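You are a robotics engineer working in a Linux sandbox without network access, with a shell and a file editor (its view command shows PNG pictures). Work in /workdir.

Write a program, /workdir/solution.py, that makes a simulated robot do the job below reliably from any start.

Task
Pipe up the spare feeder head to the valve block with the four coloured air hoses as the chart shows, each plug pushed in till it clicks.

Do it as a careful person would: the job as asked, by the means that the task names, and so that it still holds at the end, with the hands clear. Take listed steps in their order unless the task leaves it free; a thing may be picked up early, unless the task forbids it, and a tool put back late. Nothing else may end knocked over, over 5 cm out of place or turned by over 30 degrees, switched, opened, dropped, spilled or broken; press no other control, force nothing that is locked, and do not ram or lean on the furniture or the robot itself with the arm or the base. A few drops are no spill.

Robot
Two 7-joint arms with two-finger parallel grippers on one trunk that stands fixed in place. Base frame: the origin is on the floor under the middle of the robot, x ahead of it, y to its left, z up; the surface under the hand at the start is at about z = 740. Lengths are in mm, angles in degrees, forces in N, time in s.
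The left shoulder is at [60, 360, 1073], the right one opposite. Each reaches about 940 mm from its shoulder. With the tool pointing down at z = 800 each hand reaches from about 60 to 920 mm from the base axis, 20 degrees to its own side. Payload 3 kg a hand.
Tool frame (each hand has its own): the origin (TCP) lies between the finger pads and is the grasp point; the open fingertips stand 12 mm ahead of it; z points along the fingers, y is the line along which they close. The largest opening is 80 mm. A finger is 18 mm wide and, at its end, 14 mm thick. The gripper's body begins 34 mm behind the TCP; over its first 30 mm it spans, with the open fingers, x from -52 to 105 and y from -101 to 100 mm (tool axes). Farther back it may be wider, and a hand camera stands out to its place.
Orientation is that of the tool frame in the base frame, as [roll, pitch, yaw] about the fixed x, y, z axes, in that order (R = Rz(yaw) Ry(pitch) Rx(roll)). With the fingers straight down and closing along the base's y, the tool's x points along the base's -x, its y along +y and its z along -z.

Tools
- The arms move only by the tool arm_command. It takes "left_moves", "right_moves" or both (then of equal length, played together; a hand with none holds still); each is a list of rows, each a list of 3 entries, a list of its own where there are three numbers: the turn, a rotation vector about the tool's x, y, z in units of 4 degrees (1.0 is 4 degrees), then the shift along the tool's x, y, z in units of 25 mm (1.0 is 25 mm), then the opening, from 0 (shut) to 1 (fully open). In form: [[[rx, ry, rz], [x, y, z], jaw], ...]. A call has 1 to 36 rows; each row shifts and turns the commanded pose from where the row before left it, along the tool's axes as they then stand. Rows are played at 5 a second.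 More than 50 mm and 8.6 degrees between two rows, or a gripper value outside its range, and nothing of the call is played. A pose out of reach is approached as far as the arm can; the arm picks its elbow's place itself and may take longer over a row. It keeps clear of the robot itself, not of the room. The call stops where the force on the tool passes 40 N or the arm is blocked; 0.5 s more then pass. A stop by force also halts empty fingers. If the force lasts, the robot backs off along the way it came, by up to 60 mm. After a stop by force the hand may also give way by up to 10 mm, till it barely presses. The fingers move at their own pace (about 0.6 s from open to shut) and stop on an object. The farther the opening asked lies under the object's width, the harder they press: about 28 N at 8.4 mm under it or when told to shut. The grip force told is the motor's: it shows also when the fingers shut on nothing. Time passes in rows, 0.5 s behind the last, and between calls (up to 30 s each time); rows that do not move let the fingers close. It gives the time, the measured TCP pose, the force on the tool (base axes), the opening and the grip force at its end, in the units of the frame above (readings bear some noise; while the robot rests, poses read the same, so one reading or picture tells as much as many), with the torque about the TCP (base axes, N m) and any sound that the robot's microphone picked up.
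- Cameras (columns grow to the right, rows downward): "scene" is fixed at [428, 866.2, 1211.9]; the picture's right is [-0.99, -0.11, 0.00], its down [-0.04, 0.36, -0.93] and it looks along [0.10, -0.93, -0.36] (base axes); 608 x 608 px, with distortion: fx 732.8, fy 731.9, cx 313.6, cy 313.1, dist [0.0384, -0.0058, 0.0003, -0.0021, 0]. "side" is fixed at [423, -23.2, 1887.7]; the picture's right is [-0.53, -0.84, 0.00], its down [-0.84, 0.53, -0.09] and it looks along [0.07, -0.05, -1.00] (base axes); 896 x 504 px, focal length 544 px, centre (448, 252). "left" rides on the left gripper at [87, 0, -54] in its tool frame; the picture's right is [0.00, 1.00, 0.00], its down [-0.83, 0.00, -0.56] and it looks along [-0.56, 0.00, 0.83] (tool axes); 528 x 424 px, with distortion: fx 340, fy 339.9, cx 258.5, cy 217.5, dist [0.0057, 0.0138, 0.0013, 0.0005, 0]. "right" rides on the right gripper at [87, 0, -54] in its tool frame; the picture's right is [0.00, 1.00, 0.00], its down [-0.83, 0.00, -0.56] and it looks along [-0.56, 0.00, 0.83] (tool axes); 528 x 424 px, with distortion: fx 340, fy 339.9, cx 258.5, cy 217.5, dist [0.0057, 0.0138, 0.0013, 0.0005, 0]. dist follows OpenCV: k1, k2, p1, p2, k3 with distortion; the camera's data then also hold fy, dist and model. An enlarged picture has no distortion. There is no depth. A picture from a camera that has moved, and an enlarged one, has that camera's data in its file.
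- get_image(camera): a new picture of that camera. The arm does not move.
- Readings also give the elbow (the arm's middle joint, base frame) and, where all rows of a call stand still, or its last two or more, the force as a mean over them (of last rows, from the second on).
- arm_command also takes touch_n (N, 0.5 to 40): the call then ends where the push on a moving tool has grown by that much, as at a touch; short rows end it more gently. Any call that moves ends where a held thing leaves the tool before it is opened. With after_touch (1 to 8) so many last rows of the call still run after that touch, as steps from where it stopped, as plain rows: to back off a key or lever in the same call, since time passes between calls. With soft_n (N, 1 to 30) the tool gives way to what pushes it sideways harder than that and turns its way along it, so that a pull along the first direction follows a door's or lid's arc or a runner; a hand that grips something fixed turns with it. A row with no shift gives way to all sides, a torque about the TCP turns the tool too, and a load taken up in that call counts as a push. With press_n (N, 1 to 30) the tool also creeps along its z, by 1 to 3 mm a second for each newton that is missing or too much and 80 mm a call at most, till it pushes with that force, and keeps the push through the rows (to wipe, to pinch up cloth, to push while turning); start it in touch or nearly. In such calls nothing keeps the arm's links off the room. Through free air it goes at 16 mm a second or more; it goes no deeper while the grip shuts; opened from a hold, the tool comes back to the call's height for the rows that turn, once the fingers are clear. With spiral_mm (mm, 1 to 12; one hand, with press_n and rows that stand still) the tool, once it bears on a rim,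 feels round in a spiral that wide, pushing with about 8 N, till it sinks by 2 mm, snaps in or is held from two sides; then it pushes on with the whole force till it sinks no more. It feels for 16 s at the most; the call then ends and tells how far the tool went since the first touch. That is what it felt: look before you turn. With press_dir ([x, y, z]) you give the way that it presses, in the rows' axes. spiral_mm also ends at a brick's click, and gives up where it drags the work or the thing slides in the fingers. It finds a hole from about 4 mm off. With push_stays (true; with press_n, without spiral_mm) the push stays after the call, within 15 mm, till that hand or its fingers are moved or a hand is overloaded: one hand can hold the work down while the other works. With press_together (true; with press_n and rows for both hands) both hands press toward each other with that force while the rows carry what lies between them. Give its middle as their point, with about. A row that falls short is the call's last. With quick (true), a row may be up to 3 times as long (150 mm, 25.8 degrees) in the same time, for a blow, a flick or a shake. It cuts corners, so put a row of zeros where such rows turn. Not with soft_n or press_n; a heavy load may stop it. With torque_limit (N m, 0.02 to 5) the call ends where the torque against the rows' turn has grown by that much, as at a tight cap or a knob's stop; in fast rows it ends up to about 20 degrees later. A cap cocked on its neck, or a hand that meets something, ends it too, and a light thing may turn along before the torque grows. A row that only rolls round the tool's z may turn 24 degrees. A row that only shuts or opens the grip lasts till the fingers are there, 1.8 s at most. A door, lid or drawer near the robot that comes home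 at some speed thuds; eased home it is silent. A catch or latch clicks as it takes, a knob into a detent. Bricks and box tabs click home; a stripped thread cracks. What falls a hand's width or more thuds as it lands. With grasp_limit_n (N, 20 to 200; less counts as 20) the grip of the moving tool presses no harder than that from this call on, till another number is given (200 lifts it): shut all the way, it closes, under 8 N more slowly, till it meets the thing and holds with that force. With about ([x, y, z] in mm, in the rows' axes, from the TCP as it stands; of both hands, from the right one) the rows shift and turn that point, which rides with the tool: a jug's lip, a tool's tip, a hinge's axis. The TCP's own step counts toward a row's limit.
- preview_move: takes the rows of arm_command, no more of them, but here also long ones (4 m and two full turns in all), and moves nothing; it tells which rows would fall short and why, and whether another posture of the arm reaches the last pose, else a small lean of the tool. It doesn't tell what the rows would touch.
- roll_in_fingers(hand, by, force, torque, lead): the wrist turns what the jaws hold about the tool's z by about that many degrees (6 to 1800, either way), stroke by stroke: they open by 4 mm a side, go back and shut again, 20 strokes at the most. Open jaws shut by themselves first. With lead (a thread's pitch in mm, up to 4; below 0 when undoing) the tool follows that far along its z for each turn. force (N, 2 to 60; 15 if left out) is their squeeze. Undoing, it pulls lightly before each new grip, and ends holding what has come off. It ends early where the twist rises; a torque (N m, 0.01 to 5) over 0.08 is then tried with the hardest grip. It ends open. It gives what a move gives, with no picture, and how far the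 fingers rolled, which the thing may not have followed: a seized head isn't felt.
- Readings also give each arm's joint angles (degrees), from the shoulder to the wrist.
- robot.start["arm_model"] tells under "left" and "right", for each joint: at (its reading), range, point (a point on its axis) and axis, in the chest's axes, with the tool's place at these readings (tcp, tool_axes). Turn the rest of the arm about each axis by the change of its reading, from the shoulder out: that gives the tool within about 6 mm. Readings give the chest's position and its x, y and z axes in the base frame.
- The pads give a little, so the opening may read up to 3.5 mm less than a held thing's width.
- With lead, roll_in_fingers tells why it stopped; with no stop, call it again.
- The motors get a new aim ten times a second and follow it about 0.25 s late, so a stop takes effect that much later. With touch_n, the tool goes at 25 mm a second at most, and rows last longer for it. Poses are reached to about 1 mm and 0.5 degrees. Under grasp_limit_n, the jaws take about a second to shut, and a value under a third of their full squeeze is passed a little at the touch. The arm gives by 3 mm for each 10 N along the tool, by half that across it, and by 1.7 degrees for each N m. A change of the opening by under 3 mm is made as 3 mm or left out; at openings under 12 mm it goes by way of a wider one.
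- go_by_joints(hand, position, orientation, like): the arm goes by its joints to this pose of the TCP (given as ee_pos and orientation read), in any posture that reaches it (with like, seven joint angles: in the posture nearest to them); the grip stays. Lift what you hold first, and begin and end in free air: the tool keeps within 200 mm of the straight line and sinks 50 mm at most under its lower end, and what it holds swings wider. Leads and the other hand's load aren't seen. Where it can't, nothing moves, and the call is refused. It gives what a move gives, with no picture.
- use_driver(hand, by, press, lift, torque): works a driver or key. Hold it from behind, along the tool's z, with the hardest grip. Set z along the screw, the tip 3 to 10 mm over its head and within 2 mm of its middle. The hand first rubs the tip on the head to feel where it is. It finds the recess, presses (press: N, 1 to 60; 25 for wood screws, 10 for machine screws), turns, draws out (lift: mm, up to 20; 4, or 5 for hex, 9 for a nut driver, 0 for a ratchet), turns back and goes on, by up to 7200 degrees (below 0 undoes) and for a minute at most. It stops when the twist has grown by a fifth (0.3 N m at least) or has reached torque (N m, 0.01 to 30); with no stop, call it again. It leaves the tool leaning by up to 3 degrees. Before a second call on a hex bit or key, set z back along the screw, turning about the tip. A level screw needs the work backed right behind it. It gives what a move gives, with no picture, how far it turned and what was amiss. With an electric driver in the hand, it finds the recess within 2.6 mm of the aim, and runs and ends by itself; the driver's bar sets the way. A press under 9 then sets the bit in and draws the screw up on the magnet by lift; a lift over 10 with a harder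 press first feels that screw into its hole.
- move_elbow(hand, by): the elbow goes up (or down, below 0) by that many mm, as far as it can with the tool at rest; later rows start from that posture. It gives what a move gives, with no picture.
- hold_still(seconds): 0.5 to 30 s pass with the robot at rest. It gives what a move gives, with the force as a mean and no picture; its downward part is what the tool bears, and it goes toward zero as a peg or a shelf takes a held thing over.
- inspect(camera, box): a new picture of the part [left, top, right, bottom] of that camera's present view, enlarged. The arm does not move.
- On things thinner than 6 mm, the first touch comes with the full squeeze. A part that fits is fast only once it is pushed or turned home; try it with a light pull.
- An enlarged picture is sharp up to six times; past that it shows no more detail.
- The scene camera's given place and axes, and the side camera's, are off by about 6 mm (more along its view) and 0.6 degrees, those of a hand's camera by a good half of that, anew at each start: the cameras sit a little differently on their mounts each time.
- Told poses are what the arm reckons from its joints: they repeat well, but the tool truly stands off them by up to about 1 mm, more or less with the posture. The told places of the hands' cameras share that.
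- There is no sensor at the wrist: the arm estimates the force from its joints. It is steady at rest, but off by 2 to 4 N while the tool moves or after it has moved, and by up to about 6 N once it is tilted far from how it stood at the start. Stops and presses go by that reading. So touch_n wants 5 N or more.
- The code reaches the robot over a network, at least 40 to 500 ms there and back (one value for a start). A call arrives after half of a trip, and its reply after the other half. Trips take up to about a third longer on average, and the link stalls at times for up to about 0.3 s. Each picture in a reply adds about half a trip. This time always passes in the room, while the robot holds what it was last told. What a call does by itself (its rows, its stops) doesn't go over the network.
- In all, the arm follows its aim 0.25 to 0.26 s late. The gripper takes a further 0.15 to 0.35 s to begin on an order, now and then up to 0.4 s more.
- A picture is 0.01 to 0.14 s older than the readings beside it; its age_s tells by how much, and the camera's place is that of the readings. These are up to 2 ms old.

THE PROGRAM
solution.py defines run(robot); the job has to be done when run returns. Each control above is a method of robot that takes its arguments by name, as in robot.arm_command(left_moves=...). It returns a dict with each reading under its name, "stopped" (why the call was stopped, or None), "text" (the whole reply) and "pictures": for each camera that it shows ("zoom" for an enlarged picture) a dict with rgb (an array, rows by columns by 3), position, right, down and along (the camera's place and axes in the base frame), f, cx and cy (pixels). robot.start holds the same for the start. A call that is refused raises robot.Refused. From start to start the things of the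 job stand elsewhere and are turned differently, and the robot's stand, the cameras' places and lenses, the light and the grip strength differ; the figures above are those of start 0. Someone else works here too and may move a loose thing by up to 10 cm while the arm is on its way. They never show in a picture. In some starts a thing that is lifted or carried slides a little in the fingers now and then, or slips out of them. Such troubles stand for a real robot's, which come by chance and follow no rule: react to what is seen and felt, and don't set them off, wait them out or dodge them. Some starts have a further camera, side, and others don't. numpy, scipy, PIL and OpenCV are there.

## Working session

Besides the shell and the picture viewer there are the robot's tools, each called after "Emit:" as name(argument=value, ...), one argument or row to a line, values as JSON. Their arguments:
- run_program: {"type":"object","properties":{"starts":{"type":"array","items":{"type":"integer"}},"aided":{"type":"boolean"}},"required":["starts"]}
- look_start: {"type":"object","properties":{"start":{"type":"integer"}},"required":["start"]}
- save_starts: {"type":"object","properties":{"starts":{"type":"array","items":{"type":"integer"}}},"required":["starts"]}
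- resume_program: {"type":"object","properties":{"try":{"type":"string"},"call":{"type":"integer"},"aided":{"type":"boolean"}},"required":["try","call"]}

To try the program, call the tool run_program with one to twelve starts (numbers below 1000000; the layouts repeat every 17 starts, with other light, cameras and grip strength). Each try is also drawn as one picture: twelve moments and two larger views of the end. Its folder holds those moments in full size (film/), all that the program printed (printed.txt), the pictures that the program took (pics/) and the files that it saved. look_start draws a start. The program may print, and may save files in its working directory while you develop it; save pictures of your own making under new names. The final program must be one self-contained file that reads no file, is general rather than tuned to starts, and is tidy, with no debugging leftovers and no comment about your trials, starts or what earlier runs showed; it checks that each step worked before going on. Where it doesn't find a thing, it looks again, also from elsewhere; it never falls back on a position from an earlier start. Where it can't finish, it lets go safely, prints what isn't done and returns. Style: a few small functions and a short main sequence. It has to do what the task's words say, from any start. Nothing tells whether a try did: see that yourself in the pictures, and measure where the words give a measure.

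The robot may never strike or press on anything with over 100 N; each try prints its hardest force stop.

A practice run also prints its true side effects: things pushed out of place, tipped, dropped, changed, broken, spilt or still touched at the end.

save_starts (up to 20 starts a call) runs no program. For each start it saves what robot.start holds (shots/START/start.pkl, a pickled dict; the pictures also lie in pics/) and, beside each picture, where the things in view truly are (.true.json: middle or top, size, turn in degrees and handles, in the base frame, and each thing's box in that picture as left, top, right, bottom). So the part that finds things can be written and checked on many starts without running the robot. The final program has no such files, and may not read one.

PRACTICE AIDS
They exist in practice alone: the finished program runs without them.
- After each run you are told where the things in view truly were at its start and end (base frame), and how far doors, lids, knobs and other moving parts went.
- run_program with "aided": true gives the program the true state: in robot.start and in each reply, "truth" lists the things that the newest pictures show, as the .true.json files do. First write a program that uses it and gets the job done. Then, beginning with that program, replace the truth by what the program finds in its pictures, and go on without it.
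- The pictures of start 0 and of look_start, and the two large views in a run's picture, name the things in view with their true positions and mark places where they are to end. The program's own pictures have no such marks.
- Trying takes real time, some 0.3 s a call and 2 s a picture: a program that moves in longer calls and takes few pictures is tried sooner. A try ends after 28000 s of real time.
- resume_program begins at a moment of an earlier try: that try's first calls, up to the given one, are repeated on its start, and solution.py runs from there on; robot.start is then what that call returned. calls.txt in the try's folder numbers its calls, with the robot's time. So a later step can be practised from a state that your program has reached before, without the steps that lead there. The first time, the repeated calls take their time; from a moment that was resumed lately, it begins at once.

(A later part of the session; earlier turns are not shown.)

```bash
cd /workdir && cat src/a_*.py src/b_*.py src/c_*.py src/d_*.py
```

```text
"""Pipe the spare feeder head to the valve block with the four air hoses, as the chart shows.

Lengths are in mm, angles in degrees, forces in N; places are in the robot's base frame.
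"""
import collections
import contextlib
import itertools

import cv2
import numpy as np
from scipy import ndimage
from scipy.optimize import least_squares
from scipy.sparse import csgraph
from scipy.spatial.distance import cdist
from scipy.spatial.transform import Rotation

HANDS, BLOCK_NAMES = ("left", "right"), ("valve block", "feeder head")
UP, FINGERS_DOWN = np.array([0.0, 0.0, 1.0]), np.diag([-1.0, 1.0, -1.0])
HUES = {"red": 2.0, "yellow": 47.0, "green": 137.0, "blue": 221.0}
LEAST_SATURATION = {"red": 0.36, "yellow": 0.44, "green": 0.27, "blue": 0.36}

BENCH_Z, BENCH_DEPTH, BENCH_HALF = 740.0, 295, 560
SOCKET_Z, SOCKET_PITCH, RING_RADIUS = 790.0, 46.0, 9.2
BLOCKS_HALF, BESIDE_BLOCKS = 262, 40    # the blocks' half width with their feet; free depth beside them
SLEEVE_RADIUS, SLEEVE_HALF, FERRULE_RADIUS, PIN_LENGTH = 7.5, 12.1, 5.5, 15.0
HOSE_LENGTH, WIDE_OPEN, AJAR = 460.0, 80.0, 25.0
GRIP_LEAN, GRIP_BACK, GRIP_UP, CARRY_Z, LOOK_Z = 20.0, 7.0, 8.0, 825.0, 815.0
ROUNDS, FAILURES_IN_A_ROW = 50, 12


def heading(yaw, pitch=0.0):
    yaw, pitch = np.radians([yaw, pitch])
    return np.array([np.cos(yaw) * np.cos(pitch), np.sin(yaw) * np.cos(pitch), np.sin(pitch)])


def yaw_of(vector):
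    return np.degrees(np.arctan2(vector[1], vector[0]))


def wrap(angle):
    return (angle + 180.0) % 360.0 - 180.0


def unit(vector):
    return vector / np.linalg.norm(vector, axis=-1, keepdims=True)



# ---------------------------------------------------------------- pictures

class View:
    """A picture with its camera's geometry."""

    def __init__(self, picture, gains=1.0):
        self.rgb = picture["rgb"].astype(np.float32) / np.float32(gains)
        self.size = np.array(self.rgb.shape[1::-1])
        self.matrix = np.array([[picture["f"], 0, picture["cx"]],
                                [0, picture.get("fy", picture["f"]), picture["cy"]], [0, 0, 1.0]])
        self.dist = np.array(picture.get("dist", np.zeros(5)), float)
        self.told = np.array(picture["position"], float), np.array([picture[k] for k in ("right", "down", "along")])
        self.origin, self.axes = self.told

    def mounted(self, error):
        """Allow for the camera's error on its mount: a shift and a turn in its own axes."""
        origin, axes = self.told
        self.origin = origin + error[:3] @ axes
        self.axes = Rotation.from_rotvec(error[3:], degrees=True).as_matrix() @ axes
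        return self

    def rays(self, pixels):
        flat = cv2.undistortPoints(np.array(pixels, float).reshape(-1, 1, 2), self.matrix, self.dist)[:, 0]
        return unit(np.c_[flat, np.ones(len(flat))] @ self.axes)

    def on_plane(self, pixels, point, normal=UP):
        rays = self.rays(pixels)
        return self.origin + rays * ((point - self.origin) @ normal / (rays @ normal))[:, None]

    def project(self, points):
        local = (np.asarray(points, float) - self.origin) @ self.axes.T
        flat = np.clip(local[..., :2] / np.maximum(local[..., 2:], 1e-3), -2, 2)
        x, y = flat[..., 0], flat[..., 1]
        k1, k2, p1, p2, _ = self.dist
        r2 = x * x + y * y
        radial = 1 + k1 * r2 + k2 * r2 * r2
        bent = np.stack([x * radial + 2 * p1 * x * y + p2 * (r2 + 2 * x * x),
                         y * radial + 2 * p2 * x * y + p1 * (r2 + 2 * y * y)], -1)
        return bent * np.diag(self.matrix)[:2] + self.matrix[:2, 2]

    def scale(self, point):
        """Pixels to a millimetre at a point."""
        return self.matrix[0, 0] / ((point - self.origin) @ self.axes[2])

    def sample(self, image, points):
        """The image's values where a grid of points appears in it; zero outside."""
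        pixels = self.project(points).astype(np.float32)
        return cv2.remap(image.astype(np.float32), pixels[..., 0], pixels[..., 1], cv2.INTER_LINEAR)

    def warmth(self):
        return np.log((self.rgb[..., 0] + 8) / (self.rgb[..., 2] + 8))

    def tint(self, colour):
        """How strongly each pixel leans towards a colour; zero for greys."""
        return np.log(cv2.GaussianBlur(self.rgb, (0, 0), 1.0) + 15) @ np.cos(np.radians(HUES[colour] - np.r_[0, 120, 240]))

    def colour_mask(self, colour):
        hue, saturation, value = cv2.split(cv2.cvtColor(cv2.blur(self.rgb, (2, 2)) / 255, cv2.COLOR_RGB2HSV))
        return (np.abs(wrap(hue - HUES[colour])) < 16) & (saturation > LEAST_SATURATION[colour]) & (value > 0.08)


def colour_cast(picture):
    """The camera's gains for red, green and blue, from the grey things that fill most of a picture."""
    rgb = picture["rgb"].reshape(-1, 3) + 1.0
    ratio = rgb / rgb.mean(1, keepdims=True)
    grey = (np.abs(ratio - np.median(ratio, 0)).max(1) < 0.08) & (rgb.mean(1) > 40)
    return np.median(ratio[grey], 0)


# ---------------------------------------------------------------- the two blocks

class Block:
    """A box with four sockets in its front face, numbered from the left; yaw is the way into them."""

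    def __init__(self, middle, yaw):
        self.middle, self.yaw = np.array(middle, float), float(yaw)
        self.inward, self.leftward = heading(yaw), heading(yaw + 90)

    def socket(self, index):
        return self.middle + (1.5 - index) * SOCKET_PITCH * self.leftward

    def local(self, points):
        """How far points lie inward and leftward of the middle."""
        return (points - self.middle) @ np.array([self.inward, self.leftward]).T

    def at(self, inward, leftward, z):
        return (self.middle + np.multiply.outer(inward, self.inward) + np.multiply.outer(leftward, self.leftward)
                + (z - self.middle[2]) * UP)


def ring_spots(view):
    """Places, at the sockets' height, of small brass blobs with a dark middle."""
    warmth = view.warmth()
    scale = view.matrix[0, 0] / 340
    fine = ndimage.gaussian_filter(warmth, 0.7 * scale)
    blobs = ndimage.gaussian_filter(warmth, 2.5 * scale) - ndimage.gaussian_filter(warmth, 9 * scale)
    labels, _ = ndimage.label(ndimage.binary_fill_holes(blobs > 0.07))
    spots = []
    for label, box in enumerate(ndimage.find_objects(labels), 1):
        rows, cols = np.nonzero(labels[box] == label)
        rows, cols = rows + box[0].start, cols + box[1].start
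        place = view.on_plane([cols.mean(), rows.mean()], SOCKET_Z * UP)[0]
        radius = RING_RADIUS * view.matrix[0, 0] / np.linalg.norm(place - view.origin)
        hollow = fine[round(rows.mean()), round(cols.mean())] < 0.85 * np.percentile(fine[rows, cols], 85)
        if hollow and 0.3 < len(rows) / (np.pi * radius ** 2) < 2.2:
            spots.append(place)
    return spots


def socket_rows(view):
    """The blocks of which a picture shows all four sockets, each with how blue its face is."""
    spots = np.array(ring_spots(view))
    found = []
    for a, b in itertools.permutations(spots, 2):
        block = Block((a + b) / 2, yaw_of(a - b) - 90)
        sockets = np.array([block.socket(i) for i in range(4)])
        misses = np.linalg.norm(sockets[:, None] - spots, axis=2).min(1)
        if abs(block.yaw) < 70 and misses.max() < 5:
            face = view.sample(view.warmth(), ((sockets[1:] + sockets[:-1]) / 2)[None])
            found.append((block, -float(np.median(face))))
    return found


def ring_pixel(view, block, index, reach=12.0):
    """Where the picture shows the middle of a socket's ring near its expected place, or None."""
    step, half = 0.25, RING_RADIUS + 3
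    offsets = np.arange(-half - reach, half + reach + step / 2, step)
    grid = block.socket(index) + offsets[None, :, None] * block.leftward + offsets[:, None, None] * UP
    patch = view.sample(view.warmth(), grid)
    radius = np.hypot(*np.meshgrid(*[np.arange(-half, half + step / 2, step)] * 2))
    ring = ndimage.gaussian_filter(((radius > 5.3) & (radius < RING_RADIUS)).astype(np.float32), 3)
    _, score, _, (col, row) = cv2.minMaxLoc(cv2.matchTemplate(patch, ring, cv2.TM_CCOEFF_NORMED))
    if score < 0.65:
        return None
    return view.project(grid[row + len(ring) // 2, col + len(ring) // 2])


def rings_in(view, blocks):
    """The sockets of these blocks that a picture shows: the block's number, the socket's number and its pixel."""
    rows = [row for row, _ in socket_rows(view)]
    for (which, block), index in itertools.product(enumerate(blocks), range(4)):
        as_seen = next((row for row in rows if np.linalg.norm(row.middle - block.middle) < 35), block)
        pixel = ring_pixel(view, as_seen, index)
        if pixel is not None:
            yield which, index, pixel


# ---------------------------------------------------------------- the arms

class Trouble(Exception):
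    """A step did not work out."""


class Pose:
    """A place of the TCP; the fingers point down and lean towards the heading yaw, with the camera behind them."""

    def __init__(self, place, yaw, lean, roll=0.0):
        self.place, self.yaw, self.lean = np.array(place, float), float(yaw), float(lean)
        self.angles = np.array([yaw, lean, roll], float)
        self.axes = Rotation.from_euler("xyz", [roll, -lean, yaw], degrees=True).as_matrix() @ FINGERS_DOWN

    def shifted(self, by):
        return Pose(self.place + by, self.yaw, self.lean)

    def at_height(self, z):
        return self.shifted((z - self.place[2]) * UP)

    def steps_to(self, goal, step, turn=7.0):
        way, swing = goal.place - self.place, goal.angles - self.angles
        count = int(np.ceil(max(np.linalg.norm(way) / step, (np.hypot(*swing[:2]) + abs(swing[2])) / turn, 1)))
        return [Pose(self.place + k * way, *(self.angles + k * swing)) for k in np.arange(1, count + 1) / count]


class Arm:
    """One arm with its gripper and camera; aim is the pose that it was last told."""

    def __init__(self, robot, hand):
        self.robot, self.hand, self.side = robot, hand, 1 if hand == "left" else -1
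        self.gains, self.mount = colour_cast(robot.start["pictures"][hand]), np.zeros(6)
        self.shoulder = np.array(robot.start["arm_model"][hand]["point"][0]) + robot.start["chest position"]
        self.aim, self.gap = Pose(np.zeros(3), 0, 0), WIDE_OPEN
        self.last_grip, self.balked, self.snagged = None, False, False
        self.note(robot.start)
        self.aim, self.easy_joints = self.pose, self.joints

    def note(self, reply):
        axes = Rotation.from_euler("xyz", reply[self.hand + "_orientation"], degrees=True).as_matrix()
        roll, pitch, yaw = Rotation.from_matrix(axes @ FINGERS_DOWN).as_euler("xyz", degrees=True)
        self.pose = Pose(reply[self.hand + "_ee_pos"], self.aim.yaw + wrap(yaw - self.aim.yaw), -pitch, roll)
        self.force = np.array(reply.get(self.hand + "_mean force", reply[self.hand + "_contact_force"]), float)
        self.opening, self.stopped = reply[self.hand + "_opening"], reply["stopped"]
        self.joints = reply[self.hand + "_joint angles"]
        self.clicked = any(line.startswith("heard") and "snap" in line for line in reply["text"].splitlines())

    def path(self, goals, step, turn=7.0):
        poses = [self.aim]
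        for goal in goals:
            poses += poses[-1].steps_to(goal, step, turn)
        return poses

    def rows(self, poses):
        return [[(Rotation.from_matrix(a.axes.T @ b.axes).as_rotvec(degrees=True) / 4).tolist(),
                 ((b.place - a.place) @ a.axes / 25).tolist(), self.gap / WIDE_OPEN] for a, b in zip(poses, poses[1:])]

    def move(self, *goals, step=40.0, rest=0, **options):
        """Go through the goals, then stand still for some rows; False if the move was stopped."""
        poses = self.path(goals, step)
        poses += poses[-1:] * rest
        for first in range(0, len(poses) - 1, 36):
            part = poses[first:first + 37]
            try:
                self.note(self.robot.arm_command(**{self.hand + "_moves": self.rows(part)}, **options))
            except self.robot.Refused as refusal:
                raise Trouble(f"a move of the {self.hand} hand was refused") from refusal
            self.aim = self.pose if self.stopped else part[-1]
            if self.stopped:
                return False
        return True

    def go(self, *goals, **options):
        """Move through free air; wait for an arm that lags, and make up for one that has ended beside its aim."""
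        self.move(*goals, **options)
        for wait in (True, False):
            if not self.stopped and np.linalg.norm(self.pose.place - goals[-1].place) > 3:
                self.aim = self.aim if wait else self.pose
                self.move(goals[-1], step=10, rest=5)
        if self.stopped or np.linalg.norm(self.pose.place - goals[-1].place) > 4:
            self.aim, self.balked, self.snagged = self.pose, True, "force" in (self.stopped or "")
            raise Trouble(f"the {self.hand} hand did not arrive ({self.stopped or 'out of reach'})")

    def rise(self, goal):
        """Go to a pose high over the bench; a wound-up wrist or elbow is brought back as it stood at the start."""
        self.snagged = False
        try:
            self.go(goal, rest=2)
            if abs(self.joints[2]) < 45:
                return
        except Trouble:
            if self.snagged:
                raise
            self.move(Pose(self.aim.at_height(max(self.aim.place[2], 980)).place, self.aim.yaw, self.aim.lean + 20), step=15)
        if self.pose.place[2] > 900:
            orientation = Rotation.from_matrix(goal.axes).as_euler("xyz", degrees=True)
            with contextlib.suppress(self.robot.Refused):
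                self.note(self.robot.go_by_joints(hand=self.hand, position=goal.place.tolist(),
                                                  orientation=orientation.tolist(), like=list(self.easy_joints)))
        self.aim = self.pose
        self.go(goal, rest=2)

    def set_gap(self, gap):
        self.gap = gap
        if not self.move(rest=2):
            self.move(rest=2)

    def reaches(self, *goals):
        poses = self.path(goals, 400.0, 45.0)
        try:
            return "fall short" not in self.robot.preview_move(**{self.hand + "_moves": self.rows(poses)})["text"]
        except self.robot.Refused:
            return False

    def ease(self, pose):
        """A rough measure of how far a pose keeps the arm from a straight wrist, the wrist's stop and full stretch."""
        out = (pose.place - self.shoulder)[:2]
        distance, turn = np.linalg.norm(out), wrap(pose.yaw - yaw_of(out))
        bend = (distance - 330) / 9.5 - 1.4 * pose.lean * np.cos(np.radians(turn))
        return min(bend, (130 - self.side * turn) / 2, 820 - distance)

    def look(self):
        return View(self.robot.get_image(camera=self.hand)["pictures"][self.hand], self.gains).mounted(self.mount)

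    def look_from(self, pose):
        """A picture from a pose, or from as near to it as the arm gets; None if the pose is out of its reach."""
        if not self.reaches(pose):
            return None
        with contextlib.suppress(Trouble):
            self.go(pose, rest=2)
        return self.look()

    def look_closely(self, view, point, width):
        """An enlarged picture, about width mm wide, of the place where the present view shows a point."""
        half = width / 2 * view.scale(point) * view.size / view.size[0]
        half = np.minimum(half, view.size / 2)
        middle = np.clip(view.project(point), half, view.size - half)
        box = np.r_[middle - half, middle + half].round().astype(int).tolist()
        return View(self.robot.inspect(camera=self.hand, box=box)["pictures"]["zoom"], self.gains).mounted(self.mount)
```

```bash
cd /workdir && cat src/e_*.py src/f_*.py src/g_*.py src/h_*.py
```

```text
# ---------------------------------------------------------------- finding the blocks

def find_blocks(arms):
    """Look over the bench until two blocks have been seen side by side: the valve block and the bluer feeder head."""
    found = []
    for x, y, yaw in ((450, 190, -10), (400, 230, 15), (400, 190, -35), (520, 190, -10), (480, 190, -30)):
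        for arm in arms:
            view = arm.look_from(Pose([x, arm.side * y, 1010], arm.side * yaw, 12))
            found += socket_rows(view) if view else []
        for (valve, grey), (feeder, blue) in itertools.permutations(found, 2):
            inward, leftward = abs(valve.local(feeder.middle))
            if blue > grey + 0.07 and inward < 40 and 4 * SOCKET_PITCH < leftward < 7 * SOCKET_PITCH:
                return valve, feeder
    raise Trouble("the valve block and the feeder head were not both found")


def bench_frame(blocks):
    """A frame midway between the blocks' faces, at the bench's top."""
    middle = (blocks[0].middle + blocks[1].middle) / 2
    return Block([middle[0], middle[1], BENCH_Z], (blocks[0].yaw + blocks[1].yaw) / 2)


def rest_pose(arm, bench):
    return Pose(bench.at(-200, arm.side * 480, 1110), bench.yaw, -10)


def measure_blocks(arms, blocks):
    """Look at the sockets from several sides; fit the blocks' places and the cameras' mounts to these views."""
    bench, sightings = bench_frame(blocks), []
    for arm in arms:
        arm.rise(rest_pose(arm, bench))
    for number, arm in enumerate(arms):
        near, far = sorted(blocks, key=lambda block: -arm.side * bench.local(block.middle)[1])
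        for block, swing, lean, back, z in ((near, 35, 5, 70, 930), (near, -35, 25, 110, 885), (near, 0, 20, 60, 885),
                                            (far, 0, 20, 90, 885), (bench, 0, -10, 50, 1000)):
            yaw = block.yaw + arm.side * swing
            pose = Pose(block.middle - back * heading(yaw) - 30 * abs(swing) / 35 * block.inward, yaw, lean).at_height(z)
            view = arm.look_from(pose)
            sightings += [(number, view, *ring) for ring in rings_in(view, blocks)] if view else []
        arm.rise(rest_pose(arm, bench))
    return fit_blocks(arms, blocks, sightings)


def fit_blocks(arms, blocks, sightings):
    def unpack(x):
        return [Block(x[i:i + 3], x[i + 3]) for i in (0, 4)], x[8:].reshape(2, 6)

    def misses(x):
        fitted, mounts = unpack(x)
        out = [mounts / [4, 4, 4, 0.4, 0.4, 0.4] * 0.5, (x[[2, 6]] - SOCKET_Z) * 0.5]
        for number, view, which, index, pixel in sightings:
            view.mounted(mounts[number])
            out.append(np.cross(fitted[which].socket(index) - view.origin, view.rays(pixel)[0]) / 2)
        return np.concatenate([np.ravel(part) for part in out])

    seen = [(number, which) for number, _, which, _, _ in sightings]
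    if any(sum(pair[axis] == value for pair in seen) < 8 for axis in (0, 1) for value in (0, 1)):
        raise Trouble("too few sockets were seen")
    start = np.r_[blocks[0].middle, blocks[0].yaw, blocks[1].middle, blocks[1].yaw, np.zeros(12)]
    fit = least_squares(misses, start, loss="soft_l1", f_scale=0.5)
    fitted, mounts = unpack(fit.x)
    for arm, mount in zip(arms, mounts):
        arm.mount = mount
    return fitted


# ---------------------------------------------------------------- the chart

def chart_dots(view):
    """The colours of the chart's row of eight dots, from the left, or None."""
    spots = []
    for colour in HUES:
        depth = ndimage.distance_transform_edt(view.colour_mask(colour))
        labels, count = ndimage.label(depth > 2.9)
        spots += [(colour, np.array(spot)) for spot in ndimage.center_of_mass(depth, labels, range(1, count + 1))]
    for (_, a), (_, b) in itertools.combinations(spots, 2):
        along = unit(b - a)
        row = [(-spot[1], colour) for colour, spot in spots if abs((spot - a) @ [along[1], -along[0]]) < 3]
        colours = [colour for _, colour in sorted(row)]
        if abs(along[1]) > 0.8 and sorted(colours[:4]) == sorted(colours[4:]) == sorted(HUES):
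            return colours
    return None


def read_chart(arms, bench):
    """For each colour, the numbers of its sockets on the valve block and on the feeder head."""
    for (leftward, lean), arm in itertools.product(((0, 42), (90, 35), (-110, 35)), arms):
        view = arm.look_from(Pose(bench.at(-170, leftward, 1030), bench.yaw, lean))
        colours = view and chart_dots(view)
        arm.rise(rest_pose(arm, bench))
        if colours:
            return {colour: (colours[:4].index(colour), colours[4:].index(colour)) for colour in HUES}
    raise Trouble("the chart could not be read")

# ---------------------------------------------------------------- plugs and hoses

class Plug:
    """A plug, by the middle of its coloured sleeve and the way that its pin points."""

    def __init__(self, colour, middle, yaw, pitch=0.0):
        self.colour, self.middle, self.yaw, self.pitch = colour, np.array(middle, float), float(yaw), float(pitch)
        self.axis, self.side = heading(yaw, pitch), heading(yaw + 90)
        self.top = np.cross(self.axis, self.side)

    def varied(self, along=0.0, aside=0.0, up=0.0, yaw=0.0, pitch=0.0):
        middle = self.middle + along * self.axis + aside * self.side + up * self.top
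        return Plug(self.colour, middle, self.yaw + yaw, self.pitch + pitch)

    def local(self, points):
        return (points - self.middle) @ np.array([self.axis, self.side, self.top]).T

    def grip(self):
        """The hand's pose for holding the plug."""
        return Pose(self.varied(-GRIP_BACK, up=GRIP_UP).middle, self.yaw, GRIP_LEAN + self.pitch)

    def rim(self, along, radius):
        """Points on the upper part of a circle round the plug's axis."""
        arc = np.array([heading(angle)[:2] for angle in range(-48, 49, 8)]) @ np.array([self.top, self.side])
        return self.middle + along * self.axis + radius * arc

    def edges(self):
        """Points on the edges of the sleeve's colour as seen from behind and above: front rim, ferrule, sides."""
        line = self.middle + np.multiply.outer(np.linspace(-0.8, 0.8, 6), SLEEVE_HALF * self.axis)
        return np.r_[self.rim(SLEEVE_HALF, SLEEVE_RADIUS), self.rim(-SLEEVE_HALF, FERRULE_RADIUS),
                     line + SLEEVE_RADIUS * self.side, line - SLEEVE_RADIUS * self.side]


def edge_distance(view, colour):
    """For each pixel, how far it lies outside the patches of a colour; below zero inside."""
    mask = cv2.medianBlur(view.colour_mask(colour).astype(np.uint8), 5)
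    outside, inside = (cv2.distanceTransform(part, cv2.DIST_L2, cv2.DIST_MASK_PRECISE) for part in (1 - mask, mask))
    return ndimage.gaussian_filter(np.minimum(outside, 200) - inside, 1.5, output=float)


def fit_plug(guess, views, spread):
    """The plug near a guess that best suits some close views, and its misfit in mm."""
    distances = [edge_distance(view, guess.colour) for view in views]

    def misses(by):
        plug = guess.varied(*by)
        return np.concatenate([ndimage.map_coordinates(distance, view.project(plug.edges()).T[::-1], order=1, mode="nearest")
                               / view.scale(plug.middle) for view, distance in zip(views, distances)] + [by / spread / 2])

    starts = [[along, 0, up, 0, pitch] for along in (0, 7, -7) for up, pitch in ((0, 0), (5, -15))]
    fit = min((least_squares(misses, start, loss="soft_l1", f_scale=0.3) for start in starts), key=lambda fit: fit.cost)
    return guess.varied(*fit.x), np.percentile(np.abs(fit.fun[:-5]), 80)


def fit_held_plug(guess, view):
    """The plug between the fingers, from the rims at both ends of its sleeve; None if it does not show there."""
    tint = view.tint(guess.colour)

    def contrast(along, radius, towards_colour, lifts):
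        coloured, grey = (view.sample(tint, guess.rim(along, radius + step) + lifts[:, None, None] * guess.top)
                          for step in (towards_colour, -towards_colour))
        return coloured - grey

    lifts, rises = np.arange(-8, 6, 0.1), np.arange(-2.6, 5, 0.1)
    rear = contrast(-SLEEVE_HALF, FERRULE_RADIUS, 0.4, lifts).mean(1)
    lift = lifts[rear.argmax()] + 0.3
    front = contrast(SLEEVE_HALF, SLEEVE_RADIUS, -0.3, lift + rises)
    rise = rises[np.mean(np.sign(front) * np.sqrt(abs(front)), axis=1).argmax()]
    LOG('   held', np.array([lift, np.degrees(rise / 24.2)]), round(rear.max(), 2))
    return guess.varied(up=lift + rise / 2, pitch=np.degrees(rise / (2 * SLEEVE_HALF))) if rear.max() > 0.08 else None


def gap_at_socket(home, view):
    """How far a plug stands proud of its socket, from where its ferrule meets its sleeve; None if none is in it."""
    gaps_tried, steps = np.arange(-3, PIN_LENGTH, 0.2), np.arange(-7, 16, 0.25)
    joint = home.varied(-SLEEVE_HALF, up=FERRULE_RADIUS).middle
    coloured = view.sample(view.colour_mask(home.colour), joint + (steps - gaps_tried[:, None])[..., None] * home.axis)
    match = coloured[:, steps > 0].mean(1) - coloured[:, steps < 0].mean(1)
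    LOG('   socket', home.colour, round(gaps_tried[match.argmax()], 1), round(match.max(), 2))
    return gaps_tried[match.argmax()] if match.max() > 0.6 else None

# ---------------------------------------------------------------- the state of the bench

def longest_line(points, at_edge):
    """The longest line through scattered points, 1 mm a step.

    It leaps gaps, by choice straight ahead or where the hose leaves the bench's edge and comes back.
    """
    ways = points[:, None] - points
    lengths = np.linalg.norm(ways, axis=2)
    near = ways * (lengths < 16)[..., None]
    grain = np.einsum("ija,ijb->iab", near, near)
    swerve = 1 - np.einsum("ija,iab,ijb->ij", ways, grain, ways) / (lengths ** 2 * np.einsum("iaa->i", grain)[:, None] + 1e-6)
    tree = csgraph.minimum_spanning_tree(lengths * np.where(np.outer(at_edge, at_edge), 0.1, 1 + 3 * (swerve + swerve.T)))
    tree = lengths * (tree.toarray() > 0)
    first = csgraph.dijkstra(tree, False, 0).argmax()
    reach, before = csgraph.dijkstra(tree, False, first, return_predecessors=True)
    chain = [reach.argmax()]
    while chain[-1] != first:
        chain.append(before[chain[-1]])
    line = points[chain]
    for blur in (4.0, 0.5):
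        run = np.r_[0, np.cumsum(np.linalg.norm(np.diff(line, axis=0), axis=1))]
        line = np.array([np.interp(np.arange(0, run[-1]), run, values) for values in line.T]).T
        line = ndimage.gaussian_filter1d(line, blur, axis=0, mode="nearest")
    return line


class Map:
    """Where each colour shows on the bench before and beside the blocks, in cells of 1 mm."""

    def __init__(self, views, bench):
        inward, leftward = np.mgrid[-BENCH_DEPTH:BESIDE_BLOCKS, -BENCH_HALF:BENCH_HALF]
        self.bench, self.places, self.seen, self.masks = bench, bench.at(inward, leftward, BENCH_Z + 5), {}, {}
        self.origins = np.array([view.origin for view in views])
        for colour in HUES:
            left, right = self.seen[colour] = [view.sample(view.colour_mask(colour), self.places) > 0.5 for view in views]
            mask = np.where(leftward > 0, left, right) & ((inward < 0) | (abs(leftward) > BLOCKS_HALF))
            labels, _ = ndimage.label(mask)
            self.masks[colour] = mask & (np.bincount(labels.ravel())[labels] > 25)

    def cells(self, *colours):
        return np.concatenate([np.zeros((0, 3))] + [self.places[self.masks[colour]] for colour in colours])

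    def arches(self, *colours):
        """Where piped hoses truly are: they sag from the sockets' height, and so show beside their place."""
        cells = self.cells(*colours)
        inward, leftward = self.bench.local(cells).T
        rays = self.origins[(leftward < 0.5).astype(int)] - cells
        return cells + rays * (np.interp(inward, [-205, -45], [0, SOCKET_Z - BENCH_Z - 5]) / rays[:, 2])[:, None]

    def line(self, colour):
        """The middle line of a hose from end to end, anticlockwise; None if too little of it shows."""
        rows, cols = np.nonzero(self.masks[colour])
        if len(rows) < 400:
            return None
        squares = np.unique(np.c_[rows, cols] // 5, axis=0, return_inverse=True)[1].ravel()
        cells = self.cells(colour)
        near = cdist(cells[np.unique(squares, return_index=True)[1]], cells) < 7
        points = np.unique(near @ cells / near.sum(1)[:, None], axis=0)
        line = longest_line(points, self.bench.local(points)[:, 0] < 8 - BENCH_DEPTH)
        if len(line) < 60:
            return None
        return line if np.cross(line - line[0], np.gradient(line, axis=0))[:, 2].sum() > 0 else line[::-1]

    def plug(self, colour, line):
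        """The plug that lies in plain view at the start of a hose's line, or None."""
        depth = ndimage.distance_transform_edt(self.seen[colour][int(self.bench.local(line[0])[1] < 0)])
        labels, _ = ndimage.label(depth > 4)
        for label in np.unique(labels[depth > 5.9]):
            core = self.places[labels == label]
            middle, (_, spread, axes) = core.mean(0), np.linalg.svd(core - core.mean(0), full_matrices=False)
            way = axes[0] * np.sign(axes[0] @ (middle - line[49]))
            if 70 < len(core) < 400 and spread[0] > 1.3 * spread[1] and np.linalg.norm(middle - line[0]) < 20:
                return Plug(colour, [middle[0], middle[1], BENCH_Z + SLEEVE_RADIUS], yaw_of(way))
        return None


class End:
    """One end of a hose. home is its plug as it sits when clicked in; plug and line are as last surveyed."""

    def __init__(self, colour, block, index, block_name, bench):
        self.colour, self.block, self.name = colour, block, f"the {colour} plug at the {block_name}"
        self.home = Plug(colour, block.socket(index) - SLEEVE_HALF * block.inward, block.yaw)
        self.leftward = bench.local(self.home.middle)[1]
        self.side = int(np.sign(self.leftward))
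        self.mate = self.plug = self.line = None
        self.offered = self.pushed_home = self.in_socket = self.done = self.dangles = False
        self.tries = self.misses = 0

    def check_socket(self, view):
        gap = gap_at_socket(self.home, view) if self.offered else None
        self.in_socket = gap is not None
        self.done = self.in_socket and self.pushed_home and gap < 1.4
        self.plug = self.home.varied(-gap) if self.in_socket else None

    def trace(self, bench_map):
        """Find this end on the bench: the end away from a mate in its socket, else the one on its own side."""
        self.line = bench_map.line(self.colour)
        if self.line is None or self.in_socket:
            return
        if self.mate.in_socket:
            flip = np.linalg.norm(self.line[[0, -1]] - self.mate.home.middle, axis=1).argmax()
        else:
            flip = self.side < 0
        self.line = self.line[::-1] if flip else self.line
        self.plug = bench_map.plug(self.colour, self.line)
        self.dangles = not self.plug and bench_map.bench.local(self.line[0])[0] < 12 - BENCH_DEPTH


class Site:
    """The arms, the blocks and the eight hose ends."""

    def __init__(self, arms, blocks, chart):
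        self.arms, self.blocks, self.bench, self.map, self.ends = arms, blocks, bench_frame(blocks), None, []
        for colour, indices in chart.items():
            first, second = (End(colour, *socket, self.bench) for socket in zip(blocks, indices, BLOCK_NAMES))
            first.mate, second.mate = second, first
            self.ends += [first, second]

    def left_to_do(self):
        return [end for end in self.ends if not end.done]

    def survey(self, failures):
        """Look down with both hands, from elsewhere after failures: which plugs are home, and where are the others?"""
        inward, outward = ((-110, 220), (-150, 260), (-90, 200))[failures // 2 % 3]
        for arm in sorted(self.arms, key=lambda arm: arm.side * self.bench.local(arm.pose.place)[1]):
            arm.gap = WIDE_OPEN
            arm.rise(Pose(self.bench.at(inward, arm.side * outward, 1110), self.bench.yaw, -25))
        views = [arm.look() for arm in self.arms]
        for arm, view in zip(self.arms, views):
            ends = [end for end in self.ends if end.side == arm.side]
            close = arm.look_closely(view, ends[0].block.middle - 20 * self.bench.inward, 200)
            for end in ends:
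                end.check_socket(close)
            arm.gap = AJAR
        self.map = Map(views, self.bench)
        for end in self.ends:
            end.trace(self.map)

    def arm_for(self, *poses):
        """The arm that best suits these poses and reaches them all, with the other one out of its way; or None."""
        best, second = sorted(self.arms, key=lambda arm: (arm.balked, -min(map(arm.ease, poses))))
        for arm, other in ((best, second), (second, best)):
            rest = rest_pose(other, self.bench)
            if np.linalg.norm(other.aim.place - rest.place) > 10:
                other.rise(rest)
            if arm.reaches(*poses):
                return arm
        return None
```

```bash
cd /workdir && cat src/i_*.py src/j_*.py src/k_*.py; cat wrap.py
```

```text
# ---------------------------------------------------------------- room for the hand

def corners(xs, ys, zs):
    return np.array(list(itertools.product(xs, ys, zs)), float)


HAND_HULL = np.r_[corners((-10, 10), (-28, 28), (12,)), corners((-10, 10), (-40, 40), (-20,)),
                  corners((-30, 0, 30), np.linspace(-102, 102, 15), (-34, -110)),
                  corners((-52,), (-16, 16), (-43, -110)), corners((91, 106), (-15, 15), (-44, -60))]


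def gaps(points, others):
    """For each point, the level distance to the nearest of the others."""
    return cdist(np.atleast_2d(points)[:, :2], others[:, :2]).min(1, initial=1000.0)


def under_fingers(pose, cells, reach=12):
    """How far from the middle between the fingers those cells lie that are under or between them."""
    along, aside = np.abs((cells - pose.place) @ np.array([heading(pose.yaw), heading(pose.yaw + 90)]).T).T
    return aside[(along < reach) & (aside < AJAR / 2 + 16)]


def hand_fits(site, pose):
    """Whether the hand can come down to a pose clear of the blocks, the chart and the plugs in their sockets."""
    hull = pose.place + HAND_HULL @ pose.axes.T
    inward, leftward = site.bench.local(hull).T
    plugs = [end.home.varied(-back).middle for end in site.ends if end.in_socket for back in (0, 15, 30)]
    return (np.all(inward < np.where(abs(leftward) < BLOCKS_HALF, -6, BESIDE_BLOCKS))
            and gaps(hull[hull[:, 2] < SOCKET_Z + 20], np.reshape(plugs, (-1, 3))).min() > 18)


def grip_fits(site, pose):
    """Whether the hand fits at a pose and no piped hose can get between its open fingers."""
    return hand_fits(site, pose) and len(under_fingers(pose, site.map.arches(*piped(site)), 16)) < 10


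def fingers_fit(site, colour, pose):
    """Whether the fingers would come down on the bare bench, with nothing but this hose between them."""
    own = under_fingers(pose, site.map.cells(colour))
    others = under_fingers(pose, site.map.cells(*set(HUES) - piped(site) - {colour}))
    return len(own) > 60 and np.sum(own > 12) + len(others) < 10


def covered(site, end, colours):
    """The places along an end's hose, in mm from its tip, where hoses of these colours lie over it."""
    return np.nonzero(gaps(end.line, site.map.cells(*colours)) < 0.9)[0]


def piped(site):
    return {end.colour for end in site.ends if end.in_socket and end.mate.in_socket}


def pinned(site, end):
    """Up to how far from its tip an end's half of the hose lies under piped hoses; 0 if it does not."""
    places = covered(site, end, piped(site) - {end.colour})
    return places[places < len(end.line) / 2].max(initial=0)


def under_span(site, end, points):
    """Whether points lie where an end's hose hangs once both its plugs are in."""
    inward, leftward = site.bench.local(points).T
    middle, half = (end.leftward + end.mate.leftward) / 2, abs(end.leftward - end.mate.leftward) / 2
    depth = 0.88 * np.sqrt(HOSE_LENGTH ** 2 / 4 - half ** 2)
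    return np.linalg.norm([(leftward - middle) / (half + 30), inward / depth], 3, axis=0) < 1


def free_places(site, end, spans):
    """Places on the bench for a loose plug, clear of other things and of the spans of these ends, nearest first."""
    leftward = site.bench.local(end.line[12])[1]
    depths = range(-190 if end.mate.in_socket else -230, -100, 10)
    places = site.bench.at(*corners(depths, leftward + np.arange(-200, 201, 10), (0,)).T[:2], BENCH_Z)
    ways, others = places - end.line[12], site.map.cells(*set(HUES) - {end.colour})[::5]
    room = np.min([gaps(places - back * site.bench.inward, np.r_[others, end.line[-60:]]) for back in (-15, 10, 35, 60)], 0)
    trail = np.min([gaps(end.line[run] + ways * (1 - run / len(end.line)), others) for run in range(0, len(end.line), 15)], 0)
    cost = np.linalg.norm(ways, axis=1) + 20 * np.maximum(42 - room, 0) + 100 * (trail < 15)
    cost += 1000 * (np.linalg.norm(ways, axis=1) < 25)
    cost += 1000 * (np.linalg.norm(places - end.line[-1], axis=1) > 270)
    cost += 1000 * (end.side * site.bench.local(places)[:, 1] < end.side * site.bench.local(end.line[-12])[1] + 45)
    cost += 1000 * (abs(site.bench.local(places)[:, 1]) > BENCH_HALF - 90)
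    for span in spans:
        cost += 1000 * under_span(site, span, places + 25 * site.bench.inward)
    return places[np.argsort(cost)]


def in_the_way(site, end):
    """Loose ends of other hoses that lie over this hose, or where it is going to hang."""
    found = []
    for other in site.ends:
        if other.colour != end.colour and not other.in_socket and other.line is not None:
            crossings = end.line[covered(site, end, [other.colour])]
            if under_span(site, end, other.line[12]) or gaps(other.line[:len(other.line) // 2], crossings).min() < 5:
                found.append(other)
    return found

# ---------------------------------------------------------------- handling

def let_go(arm, gap=AJAR):
    """Open the fingers and lift the hand clear."""
    arm.set_gap(gap)
    arm.go(arm.aim.shifted(-40 * arm.aim.axes[:, 2]), step=12)
    arm.go(arm.aim.at_height(max(arm.aim.place[2], 910)))


def take(arm, pose, least, most, leeway=3.0):
    """Come down on a thing and grip it, higher up if it arches over the bench; it must read least to most wide."""
    arm.last_grip = pose
    arm.go(pose.shifted(22 * UP), step=25)
    arm.move(pose, step=2, touch_n=10)
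    if arm.pose.place[2] > pose.place[2] + leeway:
        raise Trouble("the fingers came down on something")
    arm.set_gap(0.0)
    while arm.opening < 1 and arm.aim.place[2] < BENCH_Z + 35:
        arm.set_gap(AJAR)
        arm.go(arm.aim.shifted(14 * UP))
        arm.set_gap(0.0)
    if not least < arm.opening < most:
        raise Trouble(f"the grip closed at {arm.opening:.1f} mm")


def viewpoints(plug):
    return Pose(plug.middle + 130 * UP, plug.yaw, 5), plug.grip().shifted(55 * UP)


def look_at_plug(arm, guess):
    """Measure a plug from two sides on the way down to it."""
    views = []
    for pose in viewpoints(guess):
        arm.go(pose, rest=2)
        views.append(arm.look_closely(arm.look(), guess.middle, 80))
    plug, misfit = fit_plug(guess, views, np.array([10, 10, 4, 20, 8]))
    LOG('   lying', guess.local(plug.middle), round(plug.yaw - guess.yaw), round(plug.pitch, 1), round(misfit, 2)); TRUTH(plug)
    if misfit > 0.8 or abs(plug.pitch) > 20 or np.linalg.norm(plug.middle - guess.middle) > 25:
        raise Trouble(f"the {plug.colour} plug does not lie as it seemed to")
    if plug.middle[2] < BENCH_Z + SLEEVE_RADIUS + 1.5 and abs(plug.pitch) < 4:
        return Plug(plug.colour, [*plug.middle[:2], BENCH_Z + SLEEVE_RADIUS], plug.yaw)
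    return plug


def holds(site, end):
    """Where a loose end can be held, best first: the hand's pose, and the plug as it lies or seems to."""
    beyond, found = pinned(site, end), []
    if end.plug and not beyond:
        found.append((end.plug.grip(), end.plug))
    plug = end.plug or Plug(end.colour, end.line[8], yaw_of(end.line[5] - end.line[40]))
    for run in range(max(beyond + 30, 48), len(end.line) - 50, 8):
        way = yaw_of(end.line[run - 8] - end.line[run + 8])
        pose = Pose(end.line[run], site.bench.yaw + wrap(2 * (way - site.bench.yaw)) / 2, 0)
        if fingers_fit(site, end.colour, pose):
            found.append((pose.at_height(BENCH_Z + 12.7), plug))
    return [hold for hold in found if grip_fits(site, hold[0])]


def drop_pose(site, end, grip, plug, place):
    """The hand's pose that lays a plug at a place and turns it towards the sockets; a dangling one is swung aboard."""
    if end.dangles:
        inward, leftward, turn = -140, site.bench.local(grip.place)[1] + 80 * end.side, -90 * end.side
    else:
        askew = wrap(plug.yaw - site.bench.yaw)
        turn = -askew / 2 if grip.lean else np.clip(np.clip(askew, -50, 50) - askew, -45, 45)
        inward, leftward = site.bench.local(place + Rotation.from_euler("z", turn, True).apply(grip.place - plug.middle))
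    return Pose(site.bench.at(max(inward, 15 - BENCH_DEPTH), leftward, grip.place[2] + 2), grip.yaw + turn, grip.lean)


def plan_shift(site, end, spans):
    """An arm, and its poses for taking hold of a loose end and for laying it down at a free place."""
    choices = holds(site, end)
    choices = choices[2 * end.misses % max(len(choices), 1):][:15:2]
    for (grip, plug), place in itertools.product(choices, free_places(site, end, spans)[:40:10]):
        drop = drop_pose(site, end, grip, plug, place)
        approach = viewpoints(plug) if grip.lean else [grip.at_height(900)]
        arm = hand_fits(site, drop) and site.arm_for(*approach, grip, drop, drop.at_height(900))
        if arm:
            return arm, grip, drop
    raise Trouble(f"there is no room to take hold of the {end.colour} hose")


def shift(site, end, spans):
    """Lay a loose end at a free place, holding it by its plug or else by the hose behind that."""
    arm, grip, drop = plan_shift(site, end, spans)
    LOG('SHIFT', end.colour, end.side, arm.hand, 'lean', round(grip.lean), site.bench.local(grip.place), round(grip.yaw - site.bench.yaw), '->', site.bench.local(drop.place), round(drop.yaw - site.bench.yaw))
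    if grip.lean:
        take(arm, look_at_plug(arm, end.plug).grip(), 11.5, 16.0, leeway=5.5)
    else:
        arm.go(grip.at_height(900))
        take(arm, grip, 1.0, 11.0)
    lift = (140 if end.dangles else 25) * UP
    arm.move(arm.aim.shifted(25 * UP), drop.shifted(lift), step=5, touch_n=10)
    arm.move(arm.aim.at_height(drop.place[2]), step=5, touch_n=10)
    let_go(arm)


def aim_held_plug(arm, home, tilt):
    """Look how the plug sits in the fingers; the hand's pose that puts it home, were it tilted by so much more."""
    guess = Plug(home.colour, arm.pose.place, arm.pose.yaw, arm.pose.lean - GRIP_LEAN).varied(GRIP_BACK, up=-GRIP_UP)
    plug = fit_held_plug(guess, arm.look_closely(arm.look(), guess.middle, 50))
    TRUTH(guess)
    if plug is None:
        raise Trouble(f"the {home.colour} plug has slid in the fingers")
    plug = plug.varied(-SLEEVE_HALF, pitch=tilt).varied(SLEEVE_HALF)
    along, _, up = plug.local(arm.pose.place)
    return Pose(home.varied(along, up=up).middle, home.yaw, arm.pose.lean - plug.pitch)


def click_in(arm, end, goal):
    """Feel the pin into its socket and push till it clicks; False if it has not found the socket."""
    def short():
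        return (goal.place - arm.pose.place) @ home.axis

    home, idle, end.offered = end.home, arm.force, True
    arm.move(rest=5, press_n=30, spiral_mm=4, press_dir=(home.axis @ arm.aim.axes).tolist())
    LOG('   spiral', arm.clicked, home.local(arm.pose.place) - home.local(goal.place), (arm.force - idle) @ np.array([home.axis, home.side, home.top]).T)
    arm.aim, clicked, pushed_on = arm.pose, arm.clicked, arm.clicked
    for angle in range(0, 1800, 110):
        if pushed_on or short() > PIN_LENGTH - 5:
            break
        force = arm.force - idle
        push, wobble = -force @ home.axis, heading(angle)[:2] @ np.array([home.side, home.top])
        ease = (force + push * home.axis + 2 * wobble * (push > 25)) / 8
        arm.move(arm.aim.shifted(np.clip((33 - push) / 4, -1, 2.5) * home.axis + ease), rest=2)
        pushed_on, clicked = clicked, clicked or arm.clicked
        LOG('   push', arm.clicked, home.local(arm.pose.place) - home.local(goal.place), (arm.force - idle) @ np.array([home.axis, home.side, home.top]).T)
    arm.move(arm.pose, step=3)
    end.pushed_home = clicked
    return clicked or short() <= PIN_LENGTH - 5


def route(site, end):
    """Poses from above a lying plug to above the front of its socket; the first plug of a hose goes well round."""
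    lift, over = end.plug.grip().at_height(CARRY_Z), end.home.varied(-PIN_LENGTH - 5).grip().at_height(CARRY_Z)
    inward, leftward = site.bench.local(lift.place)
    back = -100 if end.mate.in_socket else -145
    clear = Pose(site.bench.at(min(inward, back), leftward, CARRY_Z), lift.yaw, lift.lean)
    return [lift, clear, Pose(site.bench.at(back, end.leftward, CARRY_Z), over.yaw, over.lean), over]


def way_back(path, place):
    """The poses of a path that a hand at this place has passed, last first."""
    places = np.array([pose.place for pose in path])
    away = np.linalg.norm(places - place, axis=1)
    return path[np.argmin(away[:-1] + away[1:] - np.linalg.norm(np.diff(places, axis=0), axis=1))::-1]


def insert(arm, end, over):
    """Put the plug that is held above the front of its socket into it."""
    for tilt in (0, -7, 7):
        arm.go(over.at_height(LOOK_Z), step=8, rest=2)
        goal = aim_held_plug(arm, end.home, tilt)
        front = goal.shifted(-(PIN_LENGTH + 4) * end.home.axis)
        arm.go(front, step=8, rest=2)
        if click_in(arm, end, goal):
            return
        arm.go(front, step=8)
    raise Trouble(f"the {end.colour} plug did not go in")


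def connect(site, end, arm):
    """Pick up a lying plug and click it into its socket; lay it down again if that fails."""
    LOG('CONNECT', end.colour, end.side, arm.hand, site.bench.local(end.plug.middle), round(end.plug.yaw - site.bench.yaw))
    end.plug = look_at_plug(arm, end.plug)
    path = route(site, end)
    take(arm, end.plug.grip(), 11.5, 16.0)
    try:
        arm.go(*path, step=20)
        insert(arm, end, path[-1])
    except Trouble:
        if arm.opening > 3:
            arm.go(*way_back([arm.last_grip.shifted(6 * UP)] + path, arm.pose.place), step=15)
        raise
    let_go(arm)


def push_home(site, end):
    """Take hold of a plug that stands proud of its socket, or was not heard to click, and push it on."""
    LOG('PUSH HOME', end.colour, end.side)
    grip = end.plug.grip()
    arm = site.arm_for(grip.at_height(900), grip)
    if arm is None:
        raise Trouble(f"the {end.colour} plug is out of reach")
    arm.go(grip.at_height(900))
    take(arm, grip, 11.5, 16.0)
    click_in(arm, end, end.home.grip())
    end.pushed_home = True
    let_go(arm)

# ---------------------------------------------------------------- the job

def next_end(site):
    """The end to work on: that of a hose already begun, else of the nearest one with nothing in its way.

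    Of its two ends, one that lies under piped hoses comes first, else the one that leads on the way to the sockets.
    """
    def order(end):
        inward, leftward = site.bench.local(end.line.mean(0))
        outward = end.side * ((end.leftward + end.mate.leftward) / 2 - leftward)
        return (end.tries // 10, not end.in_socket, not end.mate.in_socket, bool(in_the_way(site, end)),
                round(np.hypot(inward, leftward)), not pinned(site, end), -outward)

    seen = [end for end in site.left_to_do() if end.line is not None]
    if not seen:
        raise Trouble("a hose is not in sight")
    return min(seen, key=order)


def arm_to_connect(site, end):
    """The arm that can pick up an end's plug as it lies and bring it to its socket, or None."""
    if end.plug is None or (pinned(site, end) and end.misses < 3):
        return None
    grip, home = end.plug.grip(), end.home.grip()
    if grip_fits(site, grip) and fingers_fit(site, end.colour, grip):
        return site.arm_for(*viewpoints(end.plug), grip, *route(site, end), home, home.shifted(40 * UP))
    return None


def next_step(site, end, cleared):
    """The end to be handled next for getting this end's plug home, and the step that handles it."""
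    spans = [other for other in site.ends if other.colour in piped(site)]
    for other in [] if end.in_socket else in_the_way(site, end):
        if cleared[other, end.colour] < 2:
            cleared[other, end.colour] += 1
            return other, lambda: shift(site, other, spans + [end])
    end.tries += 1
    if end.in_socket:
        return end, lambda: push_home(site, end)
    arm = end.misses % 3 < 2 and arm_to_connect(site, end)
    return end, lambda: connect(site, end, arm) if arm else shift(site, end, spans)


def recover(arm):
    """Let go and lift the hand clear; a hose that has caught on a finger is shed where the hand last came down."""
    with contextlib.suppress(Trouble):
        if arm.pose.place[2] < 880 and not arm.snagged:
            let_go(arm)
    with contextlib.suppress(Trouble):
        if arm.snagged and arm.last_grip:
            arm.move(arm.last_grip.at_height(CARRY_Z), arm.last_grip.shifted(20 * UP), step=12)
            let_go(arm, WIDE_OPEN)


def pipe_up(site):
    """Survey the bench and take one step, again and again, until all plugs are seen to be home."""
    cleared, failures = collections.Counter(), 0
    for rounds_left in range(ROUNDS, -1, -1):
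        end = None
        try:
            site.survey(failures); SNAP(site)
            if not (site.left_to_do() and rounds_left):
                return
            end, step = next_step(site, next_end(site), cleared)
            step()
            end.misses = failures = 0
            for arm in site.arms:
                arm.balked = False
        except Trouble as trouble:
            LOG('TROUBLE', trouble)
            for arm in site.arms:
                recover(arm)
            failures += 1
            if failures == FAILURES_IN_A_ROW:
                print("Giving up:", trouble)
                return
            if end:
                end.misses += 1


def run(robot):
    arms = [Arm(robot, hand) for hand in HANDS]
    try:
        blocks = measure_blocks(arms, find_blocks(arms))
        site = Site(arms, blocks, read_chart(arms, bench_frame(blocks)))
    except Trouble as trouble:
        print("No hose is piped:", trouble)
        return
    pipe_up(site)
    missing = ", ".join(end.name for end in site.left_to_do())
    print(f"Not clicked in: {missing}." if missing else "All eight plugs are clicked in.")

# ======== development wrapper
import pickle, time as _time
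np.set_printoptions(precision=1,suppress=True,linewidth=200)
_LOG=open('log.txt','w',buffering=1)
def LOG(*a): print(*a,file=_LOG)
class _Spy:
    def __init__(s,r): s.r=r; s.start=r.start; s.Refused=r.Refused; s.n=0; s.last=r.start
    def __getattr__(s,name):
        f=getattr(s.r,name)
        def call(**k):
            s.n+=1
            try: r=f(**k)
            except s.r.Refused as e: LOG('#',s.n,name,'REFUSED',e); raise
            s.last=r
            h='left' if 'left_moves' in k or k.get('hand')=='left' else 'right'
            extra=[l for l in r['text'].splitlines() if not l.startswith(('time','left_','right_','chest','left joints','right joints','truth'))]
            if name in('get_image','inspect'): LOG('#',s.n,name,k['camera'])
            elif name=='preview_move':
                if 'short' in r['text']: LOG('#',s.n,name,h,r['text'][:260].replace('\n',' '))
            else: LOG('#',s.n,r['time'],h[0],len(k.get(h+'_moves',[])),{a:b for a,b in k.items() if 'moves' not in a and a!='press_dir'} or '',r[h+'_ee_pos'],r[h+'_orientation'],'F',r[h+'_contact_force'],'o',r[h+'_opening'],'J',np.round(r[h+'_joint angles']).astype(int).tolist(),extra or '')
            return r
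        return call
_run=run
def run(robot):
    global SPY
    SPY=_Spy(robot); _run(SPY)
def TRUTH(plug):
    T=[t for t in SPY.last.get('truth') or [] if t['name']==plug.colour+' hose plug']
    if T:
        t=min(T,key=lambda t:np.linalg.norm(t['centre']-plug.middle))
        LOG('      truth-est',plug.local(np.array(t['centre'])),'yaw',round(wrap(t['yaw']+90-plug.yaw)),'tilt',t['tilt'])
def SNAP(site,n=[0]):
    if not n[0]: pickle.dump(dict(blocks=[(b.middle,b.yaw) for b in site.blocks],mounts=[a.mount for a in site.arms],gains=[a.gains for a in site.arms]),open('cal.pkl','wb'))
    im=np.zeros(site.map.places.shape,np.uint8)
    for c,b in dict(red=(0,0,255),yellow=(0,255,255),green=(0,255,0),blue=(255,140,0)).items(): im[site.map.masks[c]]=b
    im=im[::-1,::-1].copy()
    def px(p): i,l=site.bench.local(p); return int(round(BENCH_HALF-1-l)),int(round(BESIDE_BLOCKS-1-i))
    for b in site.blocks: cv2.line(im,px(b.at(4,100,790)),px(b.at(4,-100,790)),(130,130,130),6)
    for e in site.ends:
        if e.in_socket: cv2.circle(im,px(e.home.middle+30*e.home.axis),7,(255,255,255) if e.done else (255,0,255),-1)
        elif e.plug: cv2.arrowedLine(im,px(e.plug.middle),px(e.plug.middle+28*e.plug.axis),(255,255,255),2)
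    cv2.imwrite(f'map{n[0]:02d}.png',im); LOG('SURVEY',n[0],'done',sum(e.done for e in site.ends)); n[0]+=1
```

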